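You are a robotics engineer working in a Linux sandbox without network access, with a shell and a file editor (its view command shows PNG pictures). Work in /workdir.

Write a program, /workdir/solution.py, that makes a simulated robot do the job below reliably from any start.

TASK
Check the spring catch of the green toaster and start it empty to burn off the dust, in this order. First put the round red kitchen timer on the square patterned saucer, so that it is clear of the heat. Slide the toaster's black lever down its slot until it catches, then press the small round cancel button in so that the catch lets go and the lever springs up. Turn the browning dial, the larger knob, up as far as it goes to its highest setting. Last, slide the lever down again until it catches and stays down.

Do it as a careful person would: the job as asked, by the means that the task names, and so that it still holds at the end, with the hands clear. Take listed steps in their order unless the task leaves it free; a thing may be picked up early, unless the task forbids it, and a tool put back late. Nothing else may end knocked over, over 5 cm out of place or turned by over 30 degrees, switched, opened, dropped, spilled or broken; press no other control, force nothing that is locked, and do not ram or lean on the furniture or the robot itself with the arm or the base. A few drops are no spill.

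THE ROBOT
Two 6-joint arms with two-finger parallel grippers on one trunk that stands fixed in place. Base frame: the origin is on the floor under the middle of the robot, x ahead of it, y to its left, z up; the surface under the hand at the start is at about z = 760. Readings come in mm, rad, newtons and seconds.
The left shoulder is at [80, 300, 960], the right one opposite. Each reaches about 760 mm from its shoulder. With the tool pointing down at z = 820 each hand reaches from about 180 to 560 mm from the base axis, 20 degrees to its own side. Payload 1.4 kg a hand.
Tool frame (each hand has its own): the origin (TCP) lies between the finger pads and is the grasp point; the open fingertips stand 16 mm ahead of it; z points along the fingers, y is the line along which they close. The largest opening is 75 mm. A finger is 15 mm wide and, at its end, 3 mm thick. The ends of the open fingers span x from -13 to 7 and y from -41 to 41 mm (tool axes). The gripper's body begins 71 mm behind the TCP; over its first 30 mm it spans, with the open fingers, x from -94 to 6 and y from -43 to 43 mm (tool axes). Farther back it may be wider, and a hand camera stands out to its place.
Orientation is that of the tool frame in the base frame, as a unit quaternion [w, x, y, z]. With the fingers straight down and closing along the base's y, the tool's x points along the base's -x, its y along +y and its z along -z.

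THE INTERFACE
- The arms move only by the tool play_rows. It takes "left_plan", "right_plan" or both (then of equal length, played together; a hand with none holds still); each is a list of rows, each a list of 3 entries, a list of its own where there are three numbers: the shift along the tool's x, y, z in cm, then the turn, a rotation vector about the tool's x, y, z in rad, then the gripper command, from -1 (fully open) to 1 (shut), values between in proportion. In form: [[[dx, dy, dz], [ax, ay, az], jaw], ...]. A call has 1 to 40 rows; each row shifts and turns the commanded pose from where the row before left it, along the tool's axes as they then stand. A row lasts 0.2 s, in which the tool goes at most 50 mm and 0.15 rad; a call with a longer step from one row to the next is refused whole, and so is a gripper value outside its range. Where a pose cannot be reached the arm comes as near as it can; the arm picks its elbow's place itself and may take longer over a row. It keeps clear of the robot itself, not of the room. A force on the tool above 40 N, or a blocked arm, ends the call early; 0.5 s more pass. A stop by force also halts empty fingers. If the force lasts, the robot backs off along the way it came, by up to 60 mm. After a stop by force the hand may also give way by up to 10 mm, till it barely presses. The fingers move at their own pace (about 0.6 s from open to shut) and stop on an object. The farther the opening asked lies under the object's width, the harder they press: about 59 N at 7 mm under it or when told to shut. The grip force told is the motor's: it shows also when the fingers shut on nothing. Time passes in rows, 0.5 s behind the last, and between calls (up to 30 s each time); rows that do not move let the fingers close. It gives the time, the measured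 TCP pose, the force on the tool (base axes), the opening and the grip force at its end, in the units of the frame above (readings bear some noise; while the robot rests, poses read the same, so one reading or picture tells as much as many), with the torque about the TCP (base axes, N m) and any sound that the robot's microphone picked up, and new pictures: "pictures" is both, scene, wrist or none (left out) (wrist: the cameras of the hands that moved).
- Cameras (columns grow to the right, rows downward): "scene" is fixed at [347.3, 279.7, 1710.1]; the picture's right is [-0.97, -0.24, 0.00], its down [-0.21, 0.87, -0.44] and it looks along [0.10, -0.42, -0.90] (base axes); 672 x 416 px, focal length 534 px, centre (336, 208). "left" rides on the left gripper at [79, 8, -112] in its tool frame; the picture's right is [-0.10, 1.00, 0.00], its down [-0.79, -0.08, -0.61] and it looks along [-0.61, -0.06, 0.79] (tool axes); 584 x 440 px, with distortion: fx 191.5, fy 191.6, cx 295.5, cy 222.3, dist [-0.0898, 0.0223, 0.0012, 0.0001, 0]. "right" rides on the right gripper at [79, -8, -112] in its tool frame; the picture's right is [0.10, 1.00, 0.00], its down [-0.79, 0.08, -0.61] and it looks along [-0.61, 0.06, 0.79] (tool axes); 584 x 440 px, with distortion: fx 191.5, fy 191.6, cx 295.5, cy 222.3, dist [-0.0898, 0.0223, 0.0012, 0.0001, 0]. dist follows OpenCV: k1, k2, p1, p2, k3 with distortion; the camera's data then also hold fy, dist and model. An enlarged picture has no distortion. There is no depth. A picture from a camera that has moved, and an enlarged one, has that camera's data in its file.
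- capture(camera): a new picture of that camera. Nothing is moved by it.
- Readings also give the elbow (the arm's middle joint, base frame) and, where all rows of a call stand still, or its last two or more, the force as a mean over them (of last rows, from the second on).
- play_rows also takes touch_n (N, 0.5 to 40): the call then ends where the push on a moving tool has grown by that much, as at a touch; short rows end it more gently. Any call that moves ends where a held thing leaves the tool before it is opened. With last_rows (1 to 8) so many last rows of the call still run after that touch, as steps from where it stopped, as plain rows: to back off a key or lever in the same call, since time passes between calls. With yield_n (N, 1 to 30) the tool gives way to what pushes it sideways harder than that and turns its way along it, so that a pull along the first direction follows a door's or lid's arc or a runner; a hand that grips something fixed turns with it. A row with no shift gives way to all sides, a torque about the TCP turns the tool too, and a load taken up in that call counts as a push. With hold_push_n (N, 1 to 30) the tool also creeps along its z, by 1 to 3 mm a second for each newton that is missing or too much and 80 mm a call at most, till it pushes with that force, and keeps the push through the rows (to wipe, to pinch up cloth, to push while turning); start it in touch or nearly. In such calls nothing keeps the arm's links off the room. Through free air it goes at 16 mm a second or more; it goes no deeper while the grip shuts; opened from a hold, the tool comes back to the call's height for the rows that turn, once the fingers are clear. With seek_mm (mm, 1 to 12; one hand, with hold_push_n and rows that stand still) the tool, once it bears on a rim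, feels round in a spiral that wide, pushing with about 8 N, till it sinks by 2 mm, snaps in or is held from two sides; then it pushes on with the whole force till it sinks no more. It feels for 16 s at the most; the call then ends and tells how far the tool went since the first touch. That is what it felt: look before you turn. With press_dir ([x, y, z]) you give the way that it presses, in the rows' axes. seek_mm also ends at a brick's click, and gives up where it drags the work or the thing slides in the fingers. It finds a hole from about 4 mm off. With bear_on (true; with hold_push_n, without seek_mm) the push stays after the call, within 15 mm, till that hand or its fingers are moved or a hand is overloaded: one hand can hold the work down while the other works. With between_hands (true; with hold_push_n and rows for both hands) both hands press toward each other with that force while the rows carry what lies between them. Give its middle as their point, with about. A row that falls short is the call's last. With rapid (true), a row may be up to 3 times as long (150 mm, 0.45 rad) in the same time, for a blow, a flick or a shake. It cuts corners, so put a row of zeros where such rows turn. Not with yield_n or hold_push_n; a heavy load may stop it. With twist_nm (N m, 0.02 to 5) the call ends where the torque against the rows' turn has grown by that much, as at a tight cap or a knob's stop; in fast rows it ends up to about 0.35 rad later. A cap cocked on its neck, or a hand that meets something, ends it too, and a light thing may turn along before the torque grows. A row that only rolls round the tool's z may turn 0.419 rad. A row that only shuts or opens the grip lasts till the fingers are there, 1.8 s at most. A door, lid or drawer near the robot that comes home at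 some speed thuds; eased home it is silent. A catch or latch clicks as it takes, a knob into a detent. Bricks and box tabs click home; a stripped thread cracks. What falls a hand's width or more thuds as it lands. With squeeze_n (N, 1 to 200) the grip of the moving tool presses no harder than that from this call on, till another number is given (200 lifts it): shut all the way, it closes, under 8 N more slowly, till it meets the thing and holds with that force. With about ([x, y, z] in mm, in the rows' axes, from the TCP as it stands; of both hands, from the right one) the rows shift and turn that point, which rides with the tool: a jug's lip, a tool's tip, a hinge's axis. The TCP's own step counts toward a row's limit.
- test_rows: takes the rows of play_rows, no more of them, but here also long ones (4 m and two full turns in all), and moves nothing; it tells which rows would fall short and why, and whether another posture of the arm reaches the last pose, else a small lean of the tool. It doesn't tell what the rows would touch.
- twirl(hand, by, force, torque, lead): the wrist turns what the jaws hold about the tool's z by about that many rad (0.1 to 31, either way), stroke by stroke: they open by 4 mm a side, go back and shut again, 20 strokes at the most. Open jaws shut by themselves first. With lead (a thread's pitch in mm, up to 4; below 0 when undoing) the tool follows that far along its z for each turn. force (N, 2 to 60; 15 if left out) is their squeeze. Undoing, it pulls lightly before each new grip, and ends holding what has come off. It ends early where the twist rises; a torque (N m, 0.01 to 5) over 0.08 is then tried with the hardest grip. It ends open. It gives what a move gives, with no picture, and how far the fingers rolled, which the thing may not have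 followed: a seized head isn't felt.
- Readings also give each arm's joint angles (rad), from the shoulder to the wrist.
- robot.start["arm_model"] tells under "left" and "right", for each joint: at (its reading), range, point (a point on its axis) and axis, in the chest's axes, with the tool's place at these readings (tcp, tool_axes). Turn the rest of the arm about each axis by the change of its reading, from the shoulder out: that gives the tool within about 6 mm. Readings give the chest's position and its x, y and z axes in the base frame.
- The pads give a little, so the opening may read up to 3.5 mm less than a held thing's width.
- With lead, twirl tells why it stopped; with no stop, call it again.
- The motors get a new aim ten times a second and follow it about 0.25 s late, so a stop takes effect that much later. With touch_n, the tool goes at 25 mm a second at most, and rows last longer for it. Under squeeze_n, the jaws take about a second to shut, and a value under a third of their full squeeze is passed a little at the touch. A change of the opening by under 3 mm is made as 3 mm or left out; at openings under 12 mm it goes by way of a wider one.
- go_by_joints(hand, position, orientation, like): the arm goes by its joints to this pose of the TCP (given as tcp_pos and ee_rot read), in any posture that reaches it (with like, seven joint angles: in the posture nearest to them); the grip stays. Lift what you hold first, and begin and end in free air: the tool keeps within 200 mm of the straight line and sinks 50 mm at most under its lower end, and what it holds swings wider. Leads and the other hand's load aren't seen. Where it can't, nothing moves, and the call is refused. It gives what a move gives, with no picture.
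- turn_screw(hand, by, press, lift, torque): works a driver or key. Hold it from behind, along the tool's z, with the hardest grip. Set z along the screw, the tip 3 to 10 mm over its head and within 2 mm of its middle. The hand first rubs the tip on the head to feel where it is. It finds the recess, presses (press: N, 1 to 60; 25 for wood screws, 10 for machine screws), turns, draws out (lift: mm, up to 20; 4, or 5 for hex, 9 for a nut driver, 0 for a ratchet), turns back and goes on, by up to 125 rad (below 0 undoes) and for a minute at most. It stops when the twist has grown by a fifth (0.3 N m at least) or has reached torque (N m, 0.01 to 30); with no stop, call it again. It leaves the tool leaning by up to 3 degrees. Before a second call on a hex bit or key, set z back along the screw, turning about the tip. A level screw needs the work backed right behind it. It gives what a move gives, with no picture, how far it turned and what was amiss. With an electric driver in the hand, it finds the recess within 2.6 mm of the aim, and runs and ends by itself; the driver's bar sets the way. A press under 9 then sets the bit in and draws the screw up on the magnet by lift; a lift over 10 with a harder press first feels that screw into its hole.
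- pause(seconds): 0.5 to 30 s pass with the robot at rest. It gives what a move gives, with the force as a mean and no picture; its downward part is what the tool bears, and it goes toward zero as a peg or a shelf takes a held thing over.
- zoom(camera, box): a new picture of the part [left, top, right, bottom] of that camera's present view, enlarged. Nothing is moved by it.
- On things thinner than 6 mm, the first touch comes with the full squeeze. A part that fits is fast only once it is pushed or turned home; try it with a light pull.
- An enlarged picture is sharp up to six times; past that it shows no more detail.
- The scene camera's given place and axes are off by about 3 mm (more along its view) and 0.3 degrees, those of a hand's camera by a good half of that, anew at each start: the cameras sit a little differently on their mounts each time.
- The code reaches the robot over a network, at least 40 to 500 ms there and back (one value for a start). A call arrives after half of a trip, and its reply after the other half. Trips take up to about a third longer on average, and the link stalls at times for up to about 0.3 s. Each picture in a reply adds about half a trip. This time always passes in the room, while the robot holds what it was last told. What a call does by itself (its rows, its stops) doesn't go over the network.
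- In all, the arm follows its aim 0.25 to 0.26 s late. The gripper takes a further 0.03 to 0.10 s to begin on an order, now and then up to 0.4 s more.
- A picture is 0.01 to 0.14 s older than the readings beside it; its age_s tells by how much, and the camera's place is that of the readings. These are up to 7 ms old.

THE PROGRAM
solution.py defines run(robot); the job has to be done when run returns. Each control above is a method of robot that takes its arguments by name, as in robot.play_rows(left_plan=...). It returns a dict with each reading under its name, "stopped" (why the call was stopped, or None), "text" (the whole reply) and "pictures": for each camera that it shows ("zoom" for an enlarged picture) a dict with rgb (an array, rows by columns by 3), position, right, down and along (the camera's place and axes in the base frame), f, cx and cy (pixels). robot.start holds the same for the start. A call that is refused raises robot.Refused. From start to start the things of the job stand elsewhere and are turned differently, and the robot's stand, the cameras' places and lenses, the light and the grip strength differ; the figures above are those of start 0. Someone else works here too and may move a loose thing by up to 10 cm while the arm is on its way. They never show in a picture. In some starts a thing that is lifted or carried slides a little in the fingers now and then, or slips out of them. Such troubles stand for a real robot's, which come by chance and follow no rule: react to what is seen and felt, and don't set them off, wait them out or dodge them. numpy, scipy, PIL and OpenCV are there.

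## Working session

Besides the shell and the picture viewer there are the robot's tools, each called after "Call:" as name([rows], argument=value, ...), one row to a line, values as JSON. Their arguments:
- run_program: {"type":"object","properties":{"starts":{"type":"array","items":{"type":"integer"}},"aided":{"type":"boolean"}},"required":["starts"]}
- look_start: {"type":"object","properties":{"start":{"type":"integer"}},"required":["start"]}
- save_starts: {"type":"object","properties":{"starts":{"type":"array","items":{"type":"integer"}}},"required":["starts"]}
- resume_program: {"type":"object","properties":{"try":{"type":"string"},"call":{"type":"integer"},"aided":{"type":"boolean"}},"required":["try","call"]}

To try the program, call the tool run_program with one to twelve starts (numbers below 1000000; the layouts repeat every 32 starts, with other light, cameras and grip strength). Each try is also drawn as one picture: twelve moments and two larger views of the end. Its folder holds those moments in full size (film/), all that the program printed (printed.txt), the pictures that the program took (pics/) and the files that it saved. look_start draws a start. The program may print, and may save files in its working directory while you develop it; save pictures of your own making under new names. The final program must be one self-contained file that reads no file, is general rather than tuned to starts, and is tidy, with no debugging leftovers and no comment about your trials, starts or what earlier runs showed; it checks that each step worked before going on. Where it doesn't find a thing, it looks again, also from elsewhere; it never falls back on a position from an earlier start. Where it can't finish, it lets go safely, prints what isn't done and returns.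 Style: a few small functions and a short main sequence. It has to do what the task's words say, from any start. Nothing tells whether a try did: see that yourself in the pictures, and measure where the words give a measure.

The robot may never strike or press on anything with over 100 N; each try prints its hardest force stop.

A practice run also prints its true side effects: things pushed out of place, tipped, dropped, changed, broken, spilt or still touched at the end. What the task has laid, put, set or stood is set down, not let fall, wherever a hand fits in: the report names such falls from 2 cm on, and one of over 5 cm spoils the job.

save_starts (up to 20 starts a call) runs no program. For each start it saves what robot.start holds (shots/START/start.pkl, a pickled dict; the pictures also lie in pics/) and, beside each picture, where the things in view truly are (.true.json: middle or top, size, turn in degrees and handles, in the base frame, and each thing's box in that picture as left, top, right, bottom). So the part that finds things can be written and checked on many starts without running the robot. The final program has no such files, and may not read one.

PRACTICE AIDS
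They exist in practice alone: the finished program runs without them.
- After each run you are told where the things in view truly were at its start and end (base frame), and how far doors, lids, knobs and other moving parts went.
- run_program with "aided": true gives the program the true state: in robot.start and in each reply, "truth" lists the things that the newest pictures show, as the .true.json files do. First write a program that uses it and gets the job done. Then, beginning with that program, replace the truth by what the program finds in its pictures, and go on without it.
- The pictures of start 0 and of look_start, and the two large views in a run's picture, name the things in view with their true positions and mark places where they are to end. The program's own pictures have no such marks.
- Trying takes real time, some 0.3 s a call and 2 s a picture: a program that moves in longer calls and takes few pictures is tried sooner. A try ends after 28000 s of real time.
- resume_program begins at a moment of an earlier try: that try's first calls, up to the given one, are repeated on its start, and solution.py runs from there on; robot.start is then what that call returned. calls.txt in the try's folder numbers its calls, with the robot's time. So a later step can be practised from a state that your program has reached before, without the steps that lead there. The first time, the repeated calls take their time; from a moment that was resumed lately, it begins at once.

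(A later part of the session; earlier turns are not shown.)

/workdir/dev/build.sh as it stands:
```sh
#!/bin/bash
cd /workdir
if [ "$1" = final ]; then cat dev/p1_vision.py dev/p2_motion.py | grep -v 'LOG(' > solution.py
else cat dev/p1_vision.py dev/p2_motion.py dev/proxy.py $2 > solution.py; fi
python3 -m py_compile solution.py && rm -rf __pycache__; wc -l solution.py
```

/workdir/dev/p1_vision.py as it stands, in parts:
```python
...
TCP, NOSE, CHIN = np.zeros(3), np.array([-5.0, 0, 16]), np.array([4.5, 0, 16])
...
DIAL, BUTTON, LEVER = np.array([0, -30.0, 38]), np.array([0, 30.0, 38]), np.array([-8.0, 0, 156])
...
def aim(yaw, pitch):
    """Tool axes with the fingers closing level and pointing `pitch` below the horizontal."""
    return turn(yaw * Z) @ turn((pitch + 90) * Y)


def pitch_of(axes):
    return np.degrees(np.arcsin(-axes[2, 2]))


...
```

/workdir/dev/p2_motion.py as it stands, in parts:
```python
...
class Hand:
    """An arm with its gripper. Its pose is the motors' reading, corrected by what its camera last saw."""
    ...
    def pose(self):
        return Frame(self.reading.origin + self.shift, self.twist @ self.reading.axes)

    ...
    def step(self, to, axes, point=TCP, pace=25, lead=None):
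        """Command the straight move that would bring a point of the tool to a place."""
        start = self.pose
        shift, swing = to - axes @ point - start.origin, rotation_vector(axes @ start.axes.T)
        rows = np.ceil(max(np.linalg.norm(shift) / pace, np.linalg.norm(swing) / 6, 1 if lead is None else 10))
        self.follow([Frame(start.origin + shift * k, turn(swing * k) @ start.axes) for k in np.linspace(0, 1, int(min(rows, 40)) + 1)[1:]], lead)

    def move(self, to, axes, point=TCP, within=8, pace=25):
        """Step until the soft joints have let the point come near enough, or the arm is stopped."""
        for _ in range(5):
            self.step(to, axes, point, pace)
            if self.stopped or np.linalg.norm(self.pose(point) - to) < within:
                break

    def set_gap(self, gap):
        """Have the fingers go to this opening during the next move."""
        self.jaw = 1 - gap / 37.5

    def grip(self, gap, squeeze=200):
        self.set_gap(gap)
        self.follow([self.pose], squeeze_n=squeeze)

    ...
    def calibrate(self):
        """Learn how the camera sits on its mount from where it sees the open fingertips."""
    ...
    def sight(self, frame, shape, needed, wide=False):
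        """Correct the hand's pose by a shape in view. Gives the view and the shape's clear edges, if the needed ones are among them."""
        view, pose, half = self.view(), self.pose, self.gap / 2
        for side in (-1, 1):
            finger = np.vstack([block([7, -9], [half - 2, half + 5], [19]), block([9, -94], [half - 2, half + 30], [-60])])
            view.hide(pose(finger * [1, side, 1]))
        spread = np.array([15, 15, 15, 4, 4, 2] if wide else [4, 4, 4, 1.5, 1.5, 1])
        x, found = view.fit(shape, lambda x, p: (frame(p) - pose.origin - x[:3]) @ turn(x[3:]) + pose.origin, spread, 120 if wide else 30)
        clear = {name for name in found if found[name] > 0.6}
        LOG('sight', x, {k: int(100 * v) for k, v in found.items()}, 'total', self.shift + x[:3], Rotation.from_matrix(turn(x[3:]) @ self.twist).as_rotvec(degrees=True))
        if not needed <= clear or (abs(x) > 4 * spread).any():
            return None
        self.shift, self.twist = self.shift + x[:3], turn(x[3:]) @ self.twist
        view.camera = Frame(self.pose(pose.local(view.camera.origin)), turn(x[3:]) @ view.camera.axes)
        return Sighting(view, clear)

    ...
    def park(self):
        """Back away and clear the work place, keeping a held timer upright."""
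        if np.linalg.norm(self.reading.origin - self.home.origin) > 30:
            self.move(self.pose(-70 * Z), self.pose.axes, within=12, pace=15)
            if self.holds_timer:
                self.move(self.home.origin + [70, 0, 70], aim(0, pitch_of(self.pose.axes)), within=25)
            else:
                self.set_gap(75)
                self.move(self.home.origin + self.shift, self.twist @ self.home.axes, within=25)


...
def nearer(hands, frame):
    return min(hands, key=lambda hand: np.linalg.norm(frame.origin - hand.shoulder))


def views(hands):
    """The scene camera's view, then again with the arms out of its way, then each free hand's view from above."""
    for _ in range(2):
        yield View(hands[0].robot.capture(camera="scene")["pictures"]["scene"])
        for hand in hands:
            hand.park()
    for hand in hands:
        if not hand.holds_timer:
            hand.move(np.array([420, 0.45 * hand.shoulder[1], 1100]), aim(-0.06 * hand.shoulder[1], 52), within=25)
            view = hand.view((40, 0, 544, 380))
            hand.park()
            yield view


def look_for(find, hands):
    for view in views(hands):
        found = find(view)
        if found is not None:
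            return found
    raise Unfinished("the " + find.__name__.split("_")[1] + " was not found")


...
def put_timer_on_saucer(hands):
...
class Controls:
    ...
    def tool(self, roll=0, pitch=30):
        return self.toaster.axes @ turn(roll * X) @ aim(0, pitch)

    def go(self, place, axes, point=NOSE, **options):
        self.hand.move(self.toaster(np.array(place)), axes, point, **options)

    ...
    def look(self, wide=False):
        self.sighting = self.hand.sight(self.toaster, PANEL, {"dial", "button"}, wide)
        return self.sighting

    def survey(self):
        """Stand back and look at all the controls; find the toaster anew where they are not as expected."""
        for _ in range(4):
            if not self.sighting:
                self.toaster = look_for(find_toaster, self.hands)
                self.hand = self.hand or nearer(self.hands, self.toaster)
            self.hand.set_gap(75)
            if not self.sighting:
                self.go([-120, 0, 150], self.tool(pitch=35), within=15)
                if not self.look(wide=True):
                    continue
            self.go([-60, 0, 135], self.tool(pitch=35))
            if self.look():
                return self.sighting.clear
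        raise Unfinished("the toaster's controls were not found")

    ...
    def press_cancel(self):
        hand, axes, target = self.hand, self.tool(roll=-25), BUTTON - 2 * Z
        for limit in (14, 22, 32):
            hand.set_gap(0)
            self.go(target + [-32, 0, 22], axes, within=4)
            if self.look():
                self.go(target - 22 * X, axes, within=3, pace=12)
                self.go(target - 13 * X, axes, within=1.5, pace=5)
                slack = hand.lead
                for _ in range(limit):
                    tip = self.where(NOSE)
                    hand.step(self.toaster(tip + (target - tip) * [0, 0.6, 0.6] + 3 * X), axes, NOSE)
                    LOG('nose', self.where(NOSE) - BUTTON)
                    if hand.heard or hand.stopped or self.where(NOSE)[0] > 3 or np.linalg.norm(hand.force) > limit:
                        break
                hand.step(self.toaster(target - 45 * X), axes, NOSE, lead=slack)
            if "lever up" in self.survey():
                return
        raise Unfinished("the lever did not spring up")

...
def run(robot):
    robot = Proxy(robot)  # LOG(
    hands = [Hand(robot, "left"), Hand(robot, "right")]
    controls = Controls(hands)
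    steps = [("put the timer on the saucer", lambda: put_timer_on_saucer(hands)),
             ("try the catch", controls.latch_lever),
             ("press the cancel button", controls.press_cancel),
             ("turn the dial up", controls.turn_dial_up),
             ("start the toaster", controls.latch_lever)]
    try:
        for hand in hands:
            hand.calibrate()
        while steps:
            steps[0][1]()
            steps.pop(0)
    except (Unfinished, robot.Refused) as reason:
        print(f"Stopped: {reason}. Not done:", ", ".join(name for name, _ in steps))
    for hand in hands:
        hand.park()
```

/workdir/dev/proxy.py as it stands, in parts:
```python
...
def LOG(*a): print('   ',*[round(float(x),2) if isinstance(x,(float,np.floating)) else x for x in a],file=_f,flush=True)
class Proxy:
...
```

```bash
cd /workdir && cat dev/lg.sh; dev/lg.sh 018_start37 0 200 170 | tail -100
```

```text
#!/bin/bash
# usage: lg.sh run from to
sed "s/'//g; s/gap //; s/np.float64//g; s/stops so far: [0-9]*//; s/  */ /g; s/\[ /[/g" /workdir/runs/$1/log.txt | awk '/^ /{printf " |%s",$0; next}{printf "\n%s",$0}' | awk -v a=${2:-0} -v b=${3:-9999} '$1+0>=a && $1+0<=b' | cut -c1-${4:-230}

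1 capture scene lev=-0.0 btn=-0.0 dial=100.0 T=[692.0, -130.0, 855.0] tim=[497.0, 59.0, 781.0] tilt=0 tdial=0.0 S=[494.0, 62.0, 768.0] | toaster 0.53 [692. -130. 950.]
2 t36.0 r 3 [425.2 -129.2 911.8] F [3.8 1.8 0.3] 74.9 e131  | lead [-6.9 1.5 0.6 0.6 -0.9 0.1]
3 zoom right  | sight [-8.4 -4.3 -4.9 -2.8 -2.9 0.8] {dial: 93, button: 100, slot: 100, plinth: 100, lever up: 90, lever down: 5} total [-8.4 -4.3 -4.9] [-2.8 -2.9 0.8]
4 t37.9 r 3 [484.7 -128.5 902.8] F [-5.4 -2.2 -1.5] 74.9 e119  | lead [-0.3 2.2 4.6 0.1 -0.3 0.3]
5 zoom right  | sight [0.8 2.2 2.5 0. 0.4 0.5] {dial: 89, button: 100, slot: 100, plinth: 100, lever up: 90, lever down: 0} total [-7.6 -2.1 -2.4] [-2.7 -2.5 1.4]
6 t39.6 r 5 [511.6 -95.8 825.2] F [-4.7 -3.7 2.2] 0.0 e108  | lead [2.1 2.8 -0.1 0.6 -1.1 -0. ]
7 t40.4 r 1 [516.6 -94.3 824.3] F [-3.6 -2.4 1.9] 0.0 e108  | lead [2.9 2.2 0.1 0.9 -0.6 0.1]
8 zoom right  | sight [6.7 -3.1 2.4 -0.3 0.8 -0.2] {dial: 95, button: 100, slot: 100, plinth: 100, lever up: 94, lever down: 0} total [-0.9 -5.2 -0. ] [-3.1 -1.7 1.2]
9 t41.5 r 2 [518.4 -93.1 807.8] F [-2.7 -1.7 2.6] 0.0 e107  | lead [3.1 0.6 0.1 0.7 -1. 0.7]
10 t42.6 r 3 [528. -92.7 808.8] F [-2.7 -1.5 1.8] 0.0 e106  | lead [4.5 -1.1 1.3 0.2 -0.7 0.2] | ===== [0, 7]
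11 t43.4 r 1 [531.9 -93.2 809. ] F [-2.9 -1. 0.7] 0.0 e105  | lead [4.7 -1.7 2.7 -0.2 -0.3 0.1] | nose [-9.6 -0. 7.8]
12 t44.1 r 1 [535.5 -92.6 809.4] F [-3. -2.7 1.2] 0.0 e104  | lead [5.3 -0.7 2.8 0. 0.2 -0.2] | nose [-6. 0.7 8.2]
13 t44.9 r 1 [539.1 -91.6 808.9] F [-3.8 -1.4 1.9] 0.0 e103  | lead [5. -1.9 2.9 0.1 0.2 -0.2] | nose [-2.5 1.6 7.6]
14 t45.7 r 1 [541.8 -93. 808.4] F [-4.1 -0.8 0.8] 0.0 e102 btn=0.1  | lead [5.1 -2.3 3.2 -0.1 0.2 -0.1] | nose [0.2 0.2 7.1]
15 t46.4 r 1 [543.1 -92.8 808.2] F [-5.5 -1.2 2.2] 0.0 e102 btn=1.3 heard: click  | lead [6.7 -2. 2.9 0.1 0.1 -0. ] | nose [1.5 0.5 6.8]
16 t49.0 r 10 [499.3 -94.7 799.7] F [5.1 3.4 -3.5] 0.0 e112 btn=-0.0  | lead [-0.3 0.3 7.3 0.6 -1.4 1.3]
17 t49.8 r 1 [507.4 -93.3 819. ] F [-1.4 -0.5 -4. ] 0.0 e111  | lead [3.1 1.7 10.6 0.8 -1. 1.2]
18 zoom right  | sight [-1.6 1.9 -1.3 -0.1 0.1 -0.1] {dial: 95, button: 100, slot: 100, plinth: 100, lever up: 94, lever down: 0} total [-2.5 -3.3 -1.3] [-3.2 -1.5 1.1]
19 t50.9 r 2 [523.1 -94. 818.6] F [-3.3 -1.7 2. ] 0.0 e108  | lead [2.8 -0.7 1.5 0. -0.3 0. ]
20 t51.9 r 2 [521.7 -93.1 808.2] F [-1.4 -0.1 3.1] 0.0 e108  | lead [2.8 -1.8 0.2 0.2 -0.2 -0.1]
21 t52.9 r 2 [526.8 -95.3 804. ] F [-3.5 -1.1 1.2] 0.0 e107  | lead [5.9 -2.1 2.7 0.1 -0.2 0.1]
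22 t53.6 r 1 [532.1 -95.2 807.4] F [-3.6 -3.1 0.5] 0.0 e106  | lead [4.6 -1.7 2.6 0.1 0. -0.1]
23 t54.4 r 1 [531.9 -94.8 807.2] F [-2.7 -1.4 1.6] 0.0 e106  | lead [3.5 -1.6 2.8 0.1 0.3 -0.2]
24 t55.1 r 1 [530.9 -92.9 806.3] F [0.4 -0.7 1.2] 0.0 e106  | lead [2.9 -1.9 2.5 0.5 0.3 -0.2]
25 t55.9 r 1 [530.3 -95.3 805.2] F [1.5 0.6 -0.7] 0.0 e106  | lead [2.3 -0.5 2.6 0.9 0.2 -0.2] | ===== [0, 4]
26 t56.6 r 1 [530.4 -96.1 805.3] F [-1.7 -0.8 0.6] 0.0 e106  | lead [4.5 0.3 2.6 1. -0.1 -0. ] | nose [-12.7 -1. 2.6]
27 t57.4 r 1 [532.9 -95.7 805.9] F [-6.8 -3.8 2.7] 0.0 e105  | lead [4.7 -0.1 2.7 0.9 -0.2 0.1] | nose [-10.2 -0.6 3.3]
28 t58.1 r 1 [536.2 -94.8 807.6] F [-3.6 -2.1 1.4] 0.0 e104  | lead [4.7 -1.5 2.2 0.6 -0.1 -0. ] | nose [-6.9 0.2 5.1]
29 t58.9 r 1 [539.9 -97. 807.1] F [-3. -1.9 1.8] 0.0 e104  | lead [4.3 -0.7 3. 0.3 0. -0.1] | nose [-3.2 -2. 4.6]
30 t59.6 r 1 [541.5 -96.4 807.3] F [-4.6 -2. -0.6] 0.0 e103 btn=0.9 heard: click  | lead [5.1 -1.8 2.5 -0.1 -0.2 0.1] | nose [-1.6 -1.4 4.7]
31 t62.2 r 10 [495.7 -100. 798.1] F [3.2 1.2 -2.5] 0.0 e113 btn=-0.0  | lead [0.7 1.6 7.4 1. -1.2 1.4]
32 t63.1 r 2 [508.2 -94.9 821.4] F [-1. -0.5 -1.8] 0.0 e111  | lead [4.1 0.2 9.7 0.6 -1.1 1. ]
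33 zoom right  | sight [0.4 0.1 0.7 0. 0.3 0.1] {dial: 95, button: 100, slot: 100, plinth: 100, lever up: 94, lever down: 0} total [-2.1 -3.2 -0.6] [-3.2 -1.3 1.2]
34 t64.5 r 3 [520.4 -94.5 800.7] F [-2.3 -1.1 1.4] 0.0 e108  | lead [5.3 -1.6 3.6 0.1 -0.8 0.5]
35 t65.2 r 1 [522.1 -94. 794.3] F [-4.7 -3. 1.5] 0.0 e108  | lead [5. -1.2 2.9 0.3 -0.4 0.1]
36 t66.2 r 2 [530.8 -93.5 795.4] F [-2.9 -1.8 2.3] 0.0 e106  | lead [5.2 -1.9 1.5 0.3 0.1 -0.1]
37 t66.9 r 1 [530.2 -94.1 793.1] F [-3. -0.2 2. ] 0.0 e106  | lead [5.4 -2. 1.7 0.5 0.3 -0.1] | ===== [0, -9]
38 t67.7 r 1 [533. -94.2 792.2] F [-3.2 -1.8 1.1] 0.0 e105  | lead [5.3 -2.9 2.2 0.5 0.2 0.2] | nose [-9.8 1. -9.7]
39 t68.6 r 1 [536.2 -95. 792.7] F [-0.1 1.6 -1.3] 0.0 e104  | lead [4.8 -3.1 2. 0.4 0.1 0.1] | nose [-6.6 0.2 -9.2]
40 t69.4 r 1 [538.5 -97.9 791.9] F [-4.7 -3.4 2.2] 0.0 e104 btn=0.1  | lead [5. -1.7 2.8 0.1 -0.1 0.1] | nose [-4.3 -2.8 -10. ]
41 t70.2 r 1 [540.4 -97.1 789.9] F [-4. -1.8 0.9] 0.0 e103 btn=0.0  | lead [4.8 -2.9 4.7 -0.2 -0.6 0.3] | nose [-2.4 -2. -12.1]
42 t70.9 r 1 [541.5 -97.4 790. ] F [-2.7 -1.4 1.9] 0.0 e103 btn=0.8 heard: click  | lead [5.5 -2.1 5.1 -0. -1. 1.1] | nose [-1.3 -2.1 -12.1]
43 t73.5 r 10 [499.1 -97.2 783.5] F [3.4 1.5 -1.2] 0.0 e112 btn=-0.0  | lead [1. -1.9 8.1 0.6 -0.8 0.8]
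44 t74.4 r 2 [508.3 -97.6 819.6] F [2.5 4. -3.4] 0.0 e111  | lead [2.3 -0.9 9.5 0.4 -1.2 1. ]
45 t75.2 r 1 [510.1 -95.8 821.8] F [0.4 0.2 -0.4] 0.0 e110  | lead [2.3 -1.4 9.4 0.2 -1.4 0.9]
46 zoom right  | sight [0.4 -0.8 0.7 0. 0. -0.1] {dial: 95, button: 100, slot: 100, plinth: 100, lever up: 94, lever down: 0} total [-1.7 -4.1 0.1] [-3.2 -1.2 1.1]
47 t76.5 r 3 [519.5 -92.7 797.8] F [-4.6 -2.5 2.6] 0.0 e109  | lead [4.7 -2.1 2.3 0.1 -0.9 0.3]
48 t77.2 r 1 [520.2 -92.8 790.6] F [-5.1 -3.9 3.5] 0.0 e108  | lead [6. -2.2 1.8 0.3 -0.4 0.2]
49 t78.2 r 2 [531.3 -93.5 790.4] F [-4.7 -3.8 2.6] 0.0 e106  | lead [5.4 -2.7 2.1 0.2 0. -0. ]
50 t79.0 r 1 [530.2 -94.3 789.2] F [-1.6 0.9 1.7] 0.0 e106  | lead [4.3 -2.9 1.9 0.2 -0.1 0.1] | ===== [0, -12]
51 t79.7 r 1 [532. -95. 789.5] F [-3.8 -1.6 1.2] 0.0 e105  | lead [5.2 -2. 1.1 0.3 -0.2 0.2] | nose [-10.4 -0.6 -11.8]
52 t80.5 r 1 [535.6 -94.1 789. ] F [-3.5 -2.2 2.3] 0.0 e105  | lead [4.6 -2.4 1.3 0.3 -0.2 0.1] | nose [-6.8 0.3 -12.2]
53 t81.2 r 1 [540.1 -94.2 789.9] F [-3.6 -2.6 1.3] 0.0 e104  | lead [3.5 -2.7 1.3 0.1 -0. -0.4] | nose [-2.3 0.1 -11.2]
54 t82.0 r 1 [541.6 -93.9 788.7] F [-5.2 -2.3 1.6] 0.0 e103 btn=0.1  | lead [4.9 -3. 1.8 0.2 -0.1 -0.1] | nose [-0.8 0.5 -12.6]
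55 t82.7 r 1 [543.3 -93.3 787.7] F [-5.8 -1.4 2.3] 0.0 e103 btn=0.9 heard: click  | lead [5.8 -3.2 2.4 0.6 -0.2 0.4] | nose [0.9 1.2 -13.6]
56 t85.3 r 10 [496.4 -97.9 779. ] F [3.8 1.5 -4. ] 0.0 e113 btn=-0.0  | lead [1.5 -0.7 8. 0.6 -1.4 1.3]
57 t86.2 r 2 [508.3 -94.3 818.2] F [1.2 1. -4. ] 0.0 e111  | lead [4.7 0.3 11.9 0.7 -1. 1. ]
58 zoom right  | sight [-0.3 1. -0.6 0.1 0.1 -0.2] {dial: 93, button: 100, slot: 100, plinth: 100, lever up: 94, lever down: 0} total [-2. -3. -0.5] [-3.1 -1.2 0.9]
59 t87.3 r 2 [521.7 -87.3 811.6] F [-4.3 -2.2 2.3] 0.0 e107  | lead [5.6 -1.4 4.6 0.3 -0.3 0. ]
60 t88.1 r 1 [520.7 -89.7 802.1] F [-3.3 -1.8 1.5] 0.0 e107  | lead [5.3 -1.9 4.4 0.2 -0.4 0.2]
61 t89.1 r 2 [530.4 -89.7 804.9] F [-1.1 1.2 1.4] 0.0 e105  | lead [5.2 -1.4 2.1 0.1 -0.1 0.1]
62 t89.9 r 1 [530.1 -89.5 800.6] F [-3.9 -2.9 0.1] 0.0 e105  | lead [4.1 -1.7 2.7 0.1 -0.3 0.2] | ===== [6, 0]
63 t90.7 r 1 [532.1 -88.5 801.6] F [-5.1 -2.8 2.8] 0.0 e105  | lead [5.2 -2.5 2.5 0.2 -0.3 0.2] | nose [-10.5 6.9 -0.2]
64 t91.4 r 1 [535.4 -88.3 801.8] F [-2.4 -1.5 0. ] 0.0 e104  | lead [5.3 -3.3 3. 0.1 -0.2 0.1] | nose [-7.2 7.1 0. ]
65 t92.2 r 1 [538.8 -90.5 802.9] F [-3.2 -0.8 2.1] 0.0 e103  | lead [5.5 -1.9 2.7 -0.1 0.1 -0.2] | nose [-3.8 4.9 1.2]
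66 t92.9 r 1 [541.9 -87.5 803.2] F [-3.5 -1.3 2.2] 0.0 e102  | lead [5.5 -2. 0.9 0.4 0.1 -0.5] | nose [-0.7 8. 1.3]
67 t93.7 r 1 [543.1 -88.3 799.7] F [-6.2 -4.5 3.5] 0.0 e102  | lead [6.6 -1.3 2.2 0.9 -0.1 -0.1] | nose [0.5 7.2 -2.2]
68 t94.5 r 1 [545.3 -88.3 799.6] F [-3.1 -1. 1.7] 0.0 e101  | lead [7. -1.3 2.7 1.2 -0.3 0.4] | nose [2.7 7.2 -2.3]
69 t95.2 r 1 [545.1 -88.7 796.9] F [-2.1 0.2 0.1] 0.0 e101  | lead [7.8 -2.9 4.4 1.3 -1.1 1.4] | nose [2.4 6.7 -5.2]
70 t96.0 r 1 [545.3 -88.5 796.6] F [-8.5 -4.1 2.5] 0.0 e101  | lead [8.5 -4.1 5.1 1.5 -1.9 2.1] | nose [2.6 6.9 -5.5]
71 t98.5 r 10 [500.4 -90.8 794.5] F [4.6 2.7 -2.7] 0.0 e111  | lead [-1.4 -1. 6.9 0.5 -1.3 1.1]
72 t99.5 r 2 [508.8 -93.6 822.4] F [2.5 3.4 -3.2] 0.0 e112  | lead [2.6 -1.1 8.3 0.6 -0.5 0.6]
73 zoom right  | sight [-0.3 0. 0.3 -0. 0. 0.1] {dial: 95, button: 100, slot: 100, plinth: 100, lever up: 94, lever down: 4} total [-2.3 -3. -0.2] [-3.1 -1.1 1. ]
74 t100.8 r 3 [517.9 -102.8 805.9] F [-3.8 -2.9 1.9] 0.0 e110  | lead [6. -1.6 5.4 -0. -0.4 0.5]
75 t101.7 r 1 [521.8 -100.4 804.3] F [-0.6 0.8 -1.3] 0.0 e109  | lead [5.8 -0.8 2.5 0.3 -0.1 0. ]
76 t102.5 r 1 [521.9 -100.9 801.1] F [-1.8 -2.2 1. ] 0.0 e109  | lead [4.6 -0.6 2.3 0.5 -0.2 0.1]
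77 t103.5 r 2 [529.7 -100.8 802. ] F [-5.6 -4.7 2.6] 0.0 e108  | lead [5.5 -1.1 2.6 0.5 0. -0.1] | ===== [-6, 0]
78 t104.3 r 1 [533.4 -100.9 801.7] F [-4.6 -1. 1.6] 0.0 e107  | lead [5.4 -2.1 3.8 0.2 0.2 -0.2] | nose [-9.5 -5.5 0.3]
79 t105.0 r 1 [536.7 -101.9 802.4] F [-2.2 -1.1 1.1] 0.0 e106  | lead [4.8 -1. 2.3 0.3 0.1 -0.3] | nose [-6.2 -6.4 0.9]
80 t105.8 r 1 [538.3 -101.7 800.6] F [-4.3 -1.5 3. ] 0.0 e105  | lead [5.3 -0.8 2.5 0.5 -0.2 -0.1] | nose [-4.6 -6.2 -1. ]
81 t106.6 r 1 [538.8 -101.9 797.3] F [-4.6 -3.1 -0.9] 0.0 e105 btn=0.5  | lead [6.1 -1.7 4.7 0.5 -0.8 0.7] | nose [-4.2 -6.5 -4.4]
82 t107.3 r 1 [539.9 -101.8 798.1] F [-5.3 -1. 1.4] 0.0 e104 btn=1.3 heard: click  | lead [6. -2.8 4.4 0.6 -1.5 1.5] | nose [-3.1 -6.4 -3.6]
83 t109.9 r 10 [499.6 -104.5 793. ] F [1.6 -0.9 -2. ] 0.0 e114 btn=-0.0  | lead [0.7 0.7 7.7 0.7 -1.1 0.7]
84 t110.8 r 2 [508.9 -98.5 819.7] F [-0.7 -2.9 -2.6] 0.0 e111  | lead [2.8 3.6 9.7 0.7 -1.1 0.8]
85 t111.6 r 1 [512.1 -94.6 824.1] F [0. -1.3 -1.6] 0.0 e110  | lead [2.4 3.1 7.9 0.6 -0.8 0.7]
86 zoom right  | sight [1.4 -2.9 0.1 -0. -0.2 -0.3] {dial: 95, button: 100, slot: 100, plinth: 100, lever up: 95, lever down: 2} total [-0.8 -5.9 -0. ] [-3.2 -1.4 0.7]
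87 t112.7 r 2 [518.6 -92.1 810. ] F [-4.5 -3.1 2.2] 0.0 e108  | lead [3.8 0.8 1.9 0. -0.6 0.5]
88 t113.5 r 1 [518.8 -91. 802.3] F [-3.9 -1.5 2.8] 0.0 e108  | lead [4.5 -0.6 1.9 0. -0.6 0.4]
89 t114.4 r 2 [529.3 -90.4 803.8] F [-6. -5.3 2. ] 0.0 e106  | lead [4.6 -1.7 1.2 0.1 -0.3 -0.1]
90 t115.2 r 1 [530.3 -91.1 804.1] F [-2.6 -0.9 2.1] 0.0 e106  | lead [3.6 -1.6 -0.2 0.4 0. -0.1]
91 t115.9 r 1 [529.8 -90.9 803.1] F [0.5 1.7 1.4] 0.0 e106  | lead [3.1 -1.7 -0.5 0.7 0.4 -0.2]
92 t116.7 r 1 [529.2 -92. 802.7] F [0.8 2.3 0.9] 0.0 e106  | lead [2.9 -1.4 -0.6 0.8 0.5 -0.3] | ===== [0, 1]
93 t117.4 r 1 [528.1 -93.6 799.2] F [-3.7 -1.9 -0.6] 0.0 e106  | lead [5.4 -1.3 1.2 0.8 -0. 0.2] | nose [-13.4 -1.1 -2.3]
94 t118.2 r 1 [531.7 -93.6 800.6] F [-4.9 -2.2 2.7] 0.0 e105  | lead [3.7 -2.1 0.9 0.6 -0.4 0.3] | nose [-9.8 -1.1 -0.9]
95 t119.0 r 1 [534.3 -94.5 801.5] F [-4.8 -3. 2.3] 0.0 e105  | lead [3.6 -1.7 1. 0.3 -0.6 0.1] | nose [-7.2 -2. 0.1]
96 t119.7 r 1 [537.2 -93.5 802.1] F [-3.7 -1.3 1.7] 0.0 e104  | lead [4.3 -1.8 1.8 0.1 -0.4 -0.1] | nose [-4.3 -1. 0.8]
97 t120.5 r 1 [540.5 -91. 803.3] F [-4. -0.3 2.8] 0.0 e103 btn=0.5  | lead [5.3 -2. 1.7 0.5 0.1 -0.1] | nose [-1. 1.7 2. ]
98 t121.2 r 1 [542.4 -88.6 802. ] F [-5.4 -2. 1.4] 0.0 e102 btn=0.9 heard: click  | lead [6.5 -3.5 1.7 1. 0.1 0.2] | nose [0.9 4.1 0.6]
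99 t123.8 r 10 [494.3 -97.1 790.3] F [4. 2.8 -2.3] 0.0 e113 btn=-0.0  | lead [0.6 0.4 7.1 0.9 -1. 0.9]
```

View /workdir/start0/pics/000_scene.png

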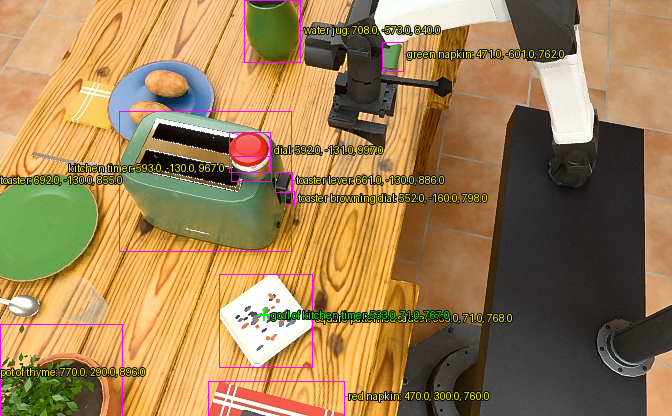

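```bash
cd /workdir && cat dev/an.py; ls runs | tail -30; ls runs/014_start37 2>/dev/null | head; ls runs/014_*/ | head -20
```

```text
import re,sys,glob,numpy as np
def vec(s): return np.array([float(x) for x in re.findall(r'-?\d+\.?\d*',s)])
for d in sorted(sum((glob.glob(f'runs/{p}*') for p in sys.argv[1:]),[])):
    L=open(d+'/log.txt').read().replace('np.float64','').split('\n')
    picks=[l.split()[2] for l in L if l.strip().startswith('pick')]
    held=[vec(l)[:3] for l in L if l.strip().startswith('held')]
    hv=[(round(h[0]*np.cos(np.radians(float(p)))+h[2]*np.sin(np.radians(float(p)))),round(-h[0]*np.sin(np.radians(float(p)))+h[2]*np.cos(np.radians(float(p))))) for h,p in zip(held,picks)]
    place=[l.split()[1:] for l in L if l.strip().startswith('place')]
    marks=[int(float(l.split()[1])) for l in L if l.strip().startswith('mark')]
    S=[l for l in L if l.strip().startswith('sight')]
    def mn(k): 
        v=[int(x) for l in S for x in re.findall("'%s': (\\d+)"%k,l)]; return min(v) if v else None
    lev=[max(int(re.search("'lever up': (\\d+)",l)[1]),int(re.search("'lever down': (\\d+)",l)[1])) for l in S if 'lever' in l and int(re.search("'slot': (\\d+)",l)[1])>50]
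    lo=[min(int(re.search("'lever up': (\\d+)",l)[1]),int(re.search("'lever down': (\\d+)",l)[1])) for l in S if 'lever' in l]
    F=[vec(l.split('F ')[1])[2] for l in L if 'lev=' in l and ' F ' in l and 5<float(re.search(r'lev=(-?[\d.]+)',l)[1])<70]
    lag=[np.linalg.norm(vec(l.split('lag')[1])) for l in L if ' lag ' in l]
    grips=[vec(L[i+2])[:3].round() .tolist() for i,l in enumerate(L) if re.search(r'gap 3[2-4]\.',l) and 'nose' in L[i+2] and 'lag' not in L[i+2]]
    btn=[vec(L[i+2])[:3].tolist() for i,l in enumerate(L) if 'pop' in l]
    el=min(int(x) for l in L for x in re.findall(r' e(\d+) ',l))
    tilt=max(int(x) for l in L for x in re.findall(r'tilt=(\d+)',l))
    sc={k:min([float(l.split()[1]) for l in L if l.strip().startswith(k+' ')] or [9]) for k in('timer','saucer','toaster')}
    print(d[5:],'pick',*picks,hv,'pl',*[p[0] for p in place],'tilt',tilt,'e',el,'| Fl %.0f lag %.0f'%(max(F or [0]),max(lag or [0])),'btn',btn,'mark',marks,'| min',[mn(k) for k in('scale bottom','scale top','rim','dial','button')],min(lev or [0]),max(lo or [0]),list(sc.values()),
      'left' if any('left the tool' in l for l in L) else '','oor' if any('out of reach' in l for l in L) else '','blk' if any('blocked' in l for l in L) else '')
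008_start7
009_start0
009_start11
010_start0
011_start0
011_start11
012_start11
013_start33
013_start34
013_start36
013_start38
013_start39
013_start41
013_start46
013_start48
013_start49
013_start55
014_start35
014_start37
014_start40
014_start41
014_start42
014_start44
014_start45
014_start47
014_start50
014_start51
014_start52
014_start55
018_start37
calls.txt
film
film.png
log.txt
pics
printed.txt
solution.py
runs/014_start35/:
calls.txt
film
film.png
log.txt
pics
printed.txt
solution.py

runs/014_start37/:
calls.txt
film
film.png
log.txt
pics
printed.txt
solution.py

runs/014_start40/:
calls.txt
```

```bash
cd /workdir && cp dev/p2_motion.py dev/p2_motion_v014.py && cp dev/p1_vision.py dev/p1_vision_v014.py && python3 - <<'E'
import re
p='dev/p2_motion.py'; s=open(p).read()
def rep(a,b):
    global s
    assert s.count(a)==1,(s.count(a),a); s=s.replace(a,b)
rep('''        if not needed <= clear or (abs(x) > 4 * spread).any():
            return None
''','''        if not needed <= clear or (abs(x) > 4 * spread).any():
            if wide:
                self.shift, self.twist = np.zeros(3), np.eye(3)
            return None
''')
rep('''        """Back away and clear the work place, keeping a held timer upright."""
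        if np.linalg.norm(self.reading.origin - self.home.origin) > 30:
            self.move(self.pose(-70 * Z), self.pose.axes, within=12, pace=15)
            if self.holds_timer:
                self.move(self.home.origin + [70, 0, 70], aim(0, pitch_of(self.pose.axes)), within=25)
            else:
                self.set_gap(75)
                self.move(self.home.origin + self.shift, self.twist @ self.home.axes, within=25)
''','''        """Back away and clear the work place, keeping a held timer upright and letting go of anything else."""
        if np.linalg.norm(self.reading.origin - self.home.origin) < 30:
            return
        if self.holds_timer:
            to, axes = self.home.origin + [70, 0, 70], aim(0, pitch_of(self.pose.axes))
        else:
            to, axes = self.home.origin + self.shift, self.twist @ self.home.axes
            self.grip(75)
        self.move(self.pose(-70 * Z), self.pose.axes, within=12, pace=15)
        self.move(to, axes, within=25)
''')
rep('''def views(hands):
''','''def park(hands):
    for hand in hands:
        hand.park()


def views(hands):
''')
rep('''["scene"])
        for hand in hands:
            hand.park()
''','''["scene"])
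        park(hands)
''')
rep('''    def survey(self):
        """Stand back and look at all the controls; find the toaster anew where they are not as expected."""
        for _ in range(4):
            if not self.sighting:
                self.toaster = look_for(find_toaster, self.hands)
                self.hand = self.hand or nearer(self.hands, self.toaster)
            self.hand.set_gap(75)
            if not self.sighting:
                self.go([-120, 0, 150], self.tool(pitch=35), within=15)
                if not self.look(wide=True):
                    continue
            self.go([-60, 0, 135], self.tool(pitch=35))
            if self.look():
                return self.sighting.clear
''','''    def look_from(self, place, wide=False):
        self.hand.set_gap(75)
        self.go(place, self.tool(pitch=35), within=15 if wide else 8)
        return self.look(wide)

    def survey(self):
        """Stand back and tell which parts of the panel are seen; find the toaster anew where the last look failed."""
        for _ in range(4):
            if not self.sighting:
                self.toaster = look_for(find_toaster, self.hands)
                self.hand = self.hand or nearer(self.hands, self.toaster)
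                self.look_from([-120, 0, 150], wide=True)
            if self.sighting and self.look_from([-60, 0, 135]):
                return self.sighting.clear
''')
rep('''        hand, axes, target = self.hand, self.tool(roll=-25), BUTTON - 2 * Z
        for limit in (14, 22, 32):
            hand.set_gap(0)
            self.go(target + [-32, 0, 22], axes, within=4)
            if self.look():
                self.go(target - 22 * X, axes, within=3, pace=12)
                self.go(target - 13 * X, axes, within=1.5, pace=5)
''','''        hand, axes = self.hand, self.tool(roll=-25)
        for limit in (14, 22, 32):
            hand.set_gap(0)
            self.go(BUTTON + [-32, 0, 20], axes, within=4)
            if self.look():
                self.go(BUTTON - 22 * X, axes, within=3, pace=12)
                self.go(BUTTON - 13 * X, axes, within=1.5, pace=5)
''')
rep("(target - tip) * [0, 0.6, 0.6]","(BUTTON - tip) * [0, 0.6, 0.6]")
rep("hand.step(self.toaster(target - 45 * X), axes, NOSE, lead=slack)","hand.step(self.toaster(BUTTON - 45 * X), axes, NOSE, lead=slack)")
rep('''             ("start the toaster", controls.latch_lever)]
''','''             ("start the toaster", controls.latch_lever),
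             ("take the hands away", lambda: park(hands)),
             ("see that the timer is still on the saucer", lambda: put_timer_on_saucer(hands))]
''')
rep('''for name, _ in steps))
    for hand in hands:
        hand.park()
''','''for name, _ in steps))
        with suppress(robot.Refused):
            park(hands)
''')
open(p,'w').write(s)
E
cat > dev/e4.py <<'E'


def run(robot):
    robot=Proxy(robot); hands=[Hand(robot,'left'),Hand(robot,'right')]
    for h in hands: h.calibrate()
    LOG('truth',[(t['name'],t.get('centre')) for t in robot.start.get('truth',[]) if t['name'] in('toaster','kitchen timer','square patterned saucer')])
    for i,v in enumerate(views(hands)):
        LOG('view',i)
        for f in (find_toaster,find_saucer,find_timer): f(v)
E
dev/build.sh dev dev/e4.py
```

```text
620 solution.py
```

Call:
run_program(starts=[57,62,75], aided=true)

```text
start 57: the program ran to its end; ended at 22 s after 14 calls; force stops 0; side effects: none; picture: runs/019_start57/film.png
truly, at the start (base frame, mm): kitchen timer middle [593.0, -80.0, 967.0], turned 91.0 degrees; square patterned saucer middle [590.0, 145.0, 768.0], turned -87.0 degrees; toaster lever middle [661.0, -80.0, 886.0], slid to -0.0 (shut 0.0, open 76.0); toaster cancel button middle [555.0, -50.0, 798.0], slid to -0.0 (shut 0.0, open 2.0); toaster browning dial middle [552.0, -110.0, 798.0], turned to 100.0 degrees (shut 0.0, open 250.0); red napkin middle [470.0, 350.0, 760.0], its own corners [[580.0, 240.0, 760.0], [580.0, 460.0, 760.0], [360.0, 460.0, 760.0], [360.0, 240.0, 760.0]], 100% lying open; green napkin middle [471.0, -551.0, 762.0], its own corners [[524.0, -605.0, 760.0], [525.0, -604.0, 761.0], [524.0, -603.0, 761.0], [521.0, -605.0, 762.0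]], 26% lying open; dial middle [592.0, -81.0, 997.0], turned to 0.0 degrees (shut 0.0, open 355.0); toaster middle [692.0, -80.0, 855.0], turned -90.0 degrees; pot of thyme middle [770.0, 340.0, 896.0], turned 77.0 degrees; water jug middle [708.0, -523.0, 840.0], turned -70.0 degrees; table fork middle [481.0, -700.0, 761.0], turned 0.0 degrees
truly, at the end (base frame, mm): kitchen timer middle [593.0, -80.0, 967.0], turned 91.0 degrees; square patterned saucer middle [590.0, 145.0, 768.0], turned -87.0 degrees; toaster lever middle [661.0, -80.0, 886.0], slid to -0.0 (shut 0.0, open 76.0); toaster cancel button middle [555.0, -50.0, 798.0], slid to -0.0 (shut 0.0, open 2.0); toaster browning dial middle [552.0, -110.0, 798.0], turned to 100.0 degrees (shut 0.0, open 250.0); red napkin middle [470.0, 350.0, 760.0], its own corners [[580.0, 240.0, 760.0], [580.0, 460.0, 760.0], [360.0, 460.0, 760.0], [360.0, 240.0, 760.0]], 100% lying open; green napkin middle [471.0, -551.0, 762.0], its own corners [[524.0, -605.0, 760.0], [525.0, -604.0, 761.0], [524.0, -603.0, 761.0], [521.0, -605.0, 762.0]], 26% lying open; dial middle [592.0, -81.0, 997.0], turned to 0.0 degrees (shut 0.0, open 355.0); toaster middle [692.0, -80.0, 855.0], turned -90.0 degrees; water jug middle [708.0, -523.0, 840.0], turned -70.0 degrees; pot of thyme middle [770.0, 340.0, 896.0], turned 77.0 degrees; table fork middle [481.0, -700.0, 761.0], turned 0.0 degrees
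truly, parts that move: toaster lever slides from 0 (shut) to 76 (open) mm: -0 at the start, -0 to -0 on the way, -0 at the end; toaster cancel button slides from 0 (shut) to 2 (open) mm: -0 at the start, -0 to -0 on the way, -0 at the end; toaster browning dial turns from 0 (shut) to 250 (open) degrees: 100 at the start, 100 to 100 on the way, 100 at the end; dial turns from 0 (shut) to 355 (open) degrees: 0 at the start, 0 to 0 on the way, 0 at the end

start 62: the program ran to its end; ended at 19 s after 14 calls; force stops 0; side effects: none; picture: runs/019_start62/film.png
truly, at the start (base frame, mm): kitchen timer middle [593.0, -80.0, 967.0], turned 91.0 degrees; square patterned saucer middle [604.0, 138.0, 768.0], turned 51.0 degrees; toaster lever middle [661.0, -80.0, 886.0], slid to -0.0 (shut 0.0, open 76.0); toaster cancel button middle [555.0, -50.0, 798.0], slid to -0.0 (shut 0.0, open 2.0); toaster browning dial middle [552.0, -110.0, 798.0], turned to 100.0 degrees (shut 0.0, open 250.0); red napkin middle [470.0, 350.0, 760.0], its own corners [[580.0, 240.0, 760.0], [580.0, 460.0, 760.0], [360.0, 460.0, 760.0], [360.0, 240.0, 760.0]], 100% lying open; green napkin middle [471.0, -551.0, 762.0], its own corners [[524.0, -605.0, 760.0], [525.0, -604.0, 761.0], [524.0, -603.0, 761.0], [521.0, -605.0, 762.0]], 26% lying open; dial middle [592.0, -81.0, 997.0], turned to 0.0 degrees (shut 0.0, open 355.0); toaster middle [692.0, -80.0, 855.0], turned -90.0 degrees; water jug middle [708.0, -523.0, 840.0], turned -70.0 degrees; pot of thyme middle [770.0, 340.0, 896.0], turned 77.0 degrees; table fork middle [481.0, -700.0, 761.0], turned 0.0 degrees
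truly, at the end (base frame, mm): kitchen timer middle [593.0, -80.0, 967.0], turned 91.0 degrees; square patterned saucer middle [604.0, 138.0, 768.0], turned 51.0 degrees; toaster lever middle [661.0, -80.0, 886.0], slid to -0.0 (shut 0.0, open 76.0); toaster cancel button middle [555.0, -50.0, 798.0], slid to -0.0 (shut 0.0, open 2.0); toaster browning dial middle [552.0, -110.0, 798.0], turned to 100.0 degrees (shut 0.0, open 250.0); red napkin middle [470.0, 350.0, 760.0], its own corners [[580.0, 240.0, 760.0], [580.0, 460.0, 760.0], [360.0, 460.0, 760.0], [360.0, 240.0, 760.0]], 100% lying open; green napkin middle [471.0, -551.0, 762.0], its own corners [[524.0, -605.0, 760.0], [525.0, -604.0, 761.0], [524.0, -603.0, 761.0], [521.0, -605.0, 762.0]], 26% lying open; dial middle [592.0, -81.0, 997.0], turned to 0.0 degrees (shut 0.0, open 355.0); toaster middle [692.0, -80.0, 855.0], turned -90.0 degrees; water jug middle [708.0, -523.0, 840.0], turned -70.0 degrees; pot of thyme middle [770.0, 340.0, 896.0], turned 77.0 degrees; table fork middle [481.0, -700.0, 761.0], turned 0.0 degrees
truly, parts that move: toaster lever slides from 0 (shut) to 76 (open) mm: -0 at the start, -0 to -0 on the way, -0 at the end; toaster cancel button slides from 0 (shut) to 2 (open) mm: -0 at the start, -0 to -0 on the way, -0 at the end; toaster browning dial turns from 0 (shut) to 250 (open) degrees: 100 at the start, 100 to 100 on the way, 100 at the end; dial turns from 0 (shut) to 355 (open) degrees: 0 at the start, 0 to 0 on the way, 0 at the end

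start 75: the program ran to its end; ended at 19 s after 14 calls; force stops 0; side effects: none; picture: runs/019_start75/film.png
truly, at the start (base frame, mm): kitchen timer middle [593.0, -80.0, 967.0], turned 91.0 degrees; square patterned saucer middle [651.0, 148.0, 768.0], turned -10.0 degrees; toaster lever middle [661.0, -80.0, 886.0], slid to -0.0 (shut 0.0, open 76.0); toaster cancel button middle [555.0, -50.0, 798.0], slid to -0.0 (shut 0.0, open 2.0); toaster browning dial middle [552.0, -110.0, 798.0], turned to 100.0 degrees (shut 0.0, open 250.0); red napkin middle [470.0, 350.0, 760.0], its own corners [[580.0, 240.0, 760.0], [580.0, 460.0, 760.0], [360.0, 460.0, 760.0], [360.0, 240.0, 760.0]], 100% lying open; green napkin middle [471.0, -551.0, 762.0], its own corners [[524.0, -605.0, 760.0], [525.0, -604.0, 761.0], [524.0, -603.0, 761.0], [521.0, -605.0, 762.0]], 26% lying open; dial middle [592.0, -81.0, 997.0], turned to 0.0 degrees (shut 0.0, open 355.0); toaster middle [692.0, -80.0, 855.0], turned -90.0 degrees; water jug middle [708.0, -523.0, 840.0], turned -70.0 degrees; pot of thyme middle [770.0, 340.0, 896.0], turned 77.0 degrees; table fork middle [481.0, -700.0, 761.0], turned 0.0 degrees
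truly, at the end (base frame, mm): kitchen timer middle [593.0, -80.0, 967.0], turned 91.0 degrees; square patterned saucer middle [651.0, 148.0, 768.0], turned -10.0 degrees; toaster lever middle [661.0, -80.0, 886.0], slid to -0.0 (shut 0.0, open 76.0); toaster cancel button middle [555.0, -50.0, 798.0], slid to -0.0 (shut 0.0, open 2.0); toaster browning dial middle [552.0, -110.0, 798.0], turned to 100.0 degrees (shut 0.0, open 250.0); red napkin middle [470.0, 350.0, 760.0], its own corners [[580.0, 240.0, 760.0], [580.0, 460.0, 760.0], [360.0, 460.0, 760.0], [360.0, 240.0, 760.0]], 100% lying open; green napkin middle [471.0, -551.0, 762.0], its own corners [[524.0, -605.0, 760.0], [525.0, -604.0, 761.0], [524.0, -603.0, 761.0], [521.0, -605.0, 762.0]], 26% lying open; dial middle [592.0, -81.0, 997.0], turned to 0.0 degrees (shut 0.0, open 355.0); toaster middle [692.0, -80.0, 855.0], turned -90.0 degrees; water jug middle [708.0, -523.0, 840.0], turned -70.0 degrees; pot of thyme middle [770.0, 340.0, 896.0], turned 77.0 degrees; table fork middle [481.0, -700.0, 761.0], turned 0.0 degrees
truly, parts that move: toaster lever slides from 0 (shut) to 76 (open) mm: -0 at the start, -0 to -0 on the way, -0 at the end; toaster cancel button slides from 0 (shut) to 2 (open) mm: -0 at the start, -0 to -0 on the way, -0 at the end; toaster browning dial turns from 0 (shut) to 250 (open) degrees: 100 at the start, 100 to 100 on the way, 100 at the end; dial turns from 0 (shut) to 355 (open) degrees: 0 at the start, 0 to 0 on the way, 0 at the end
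```

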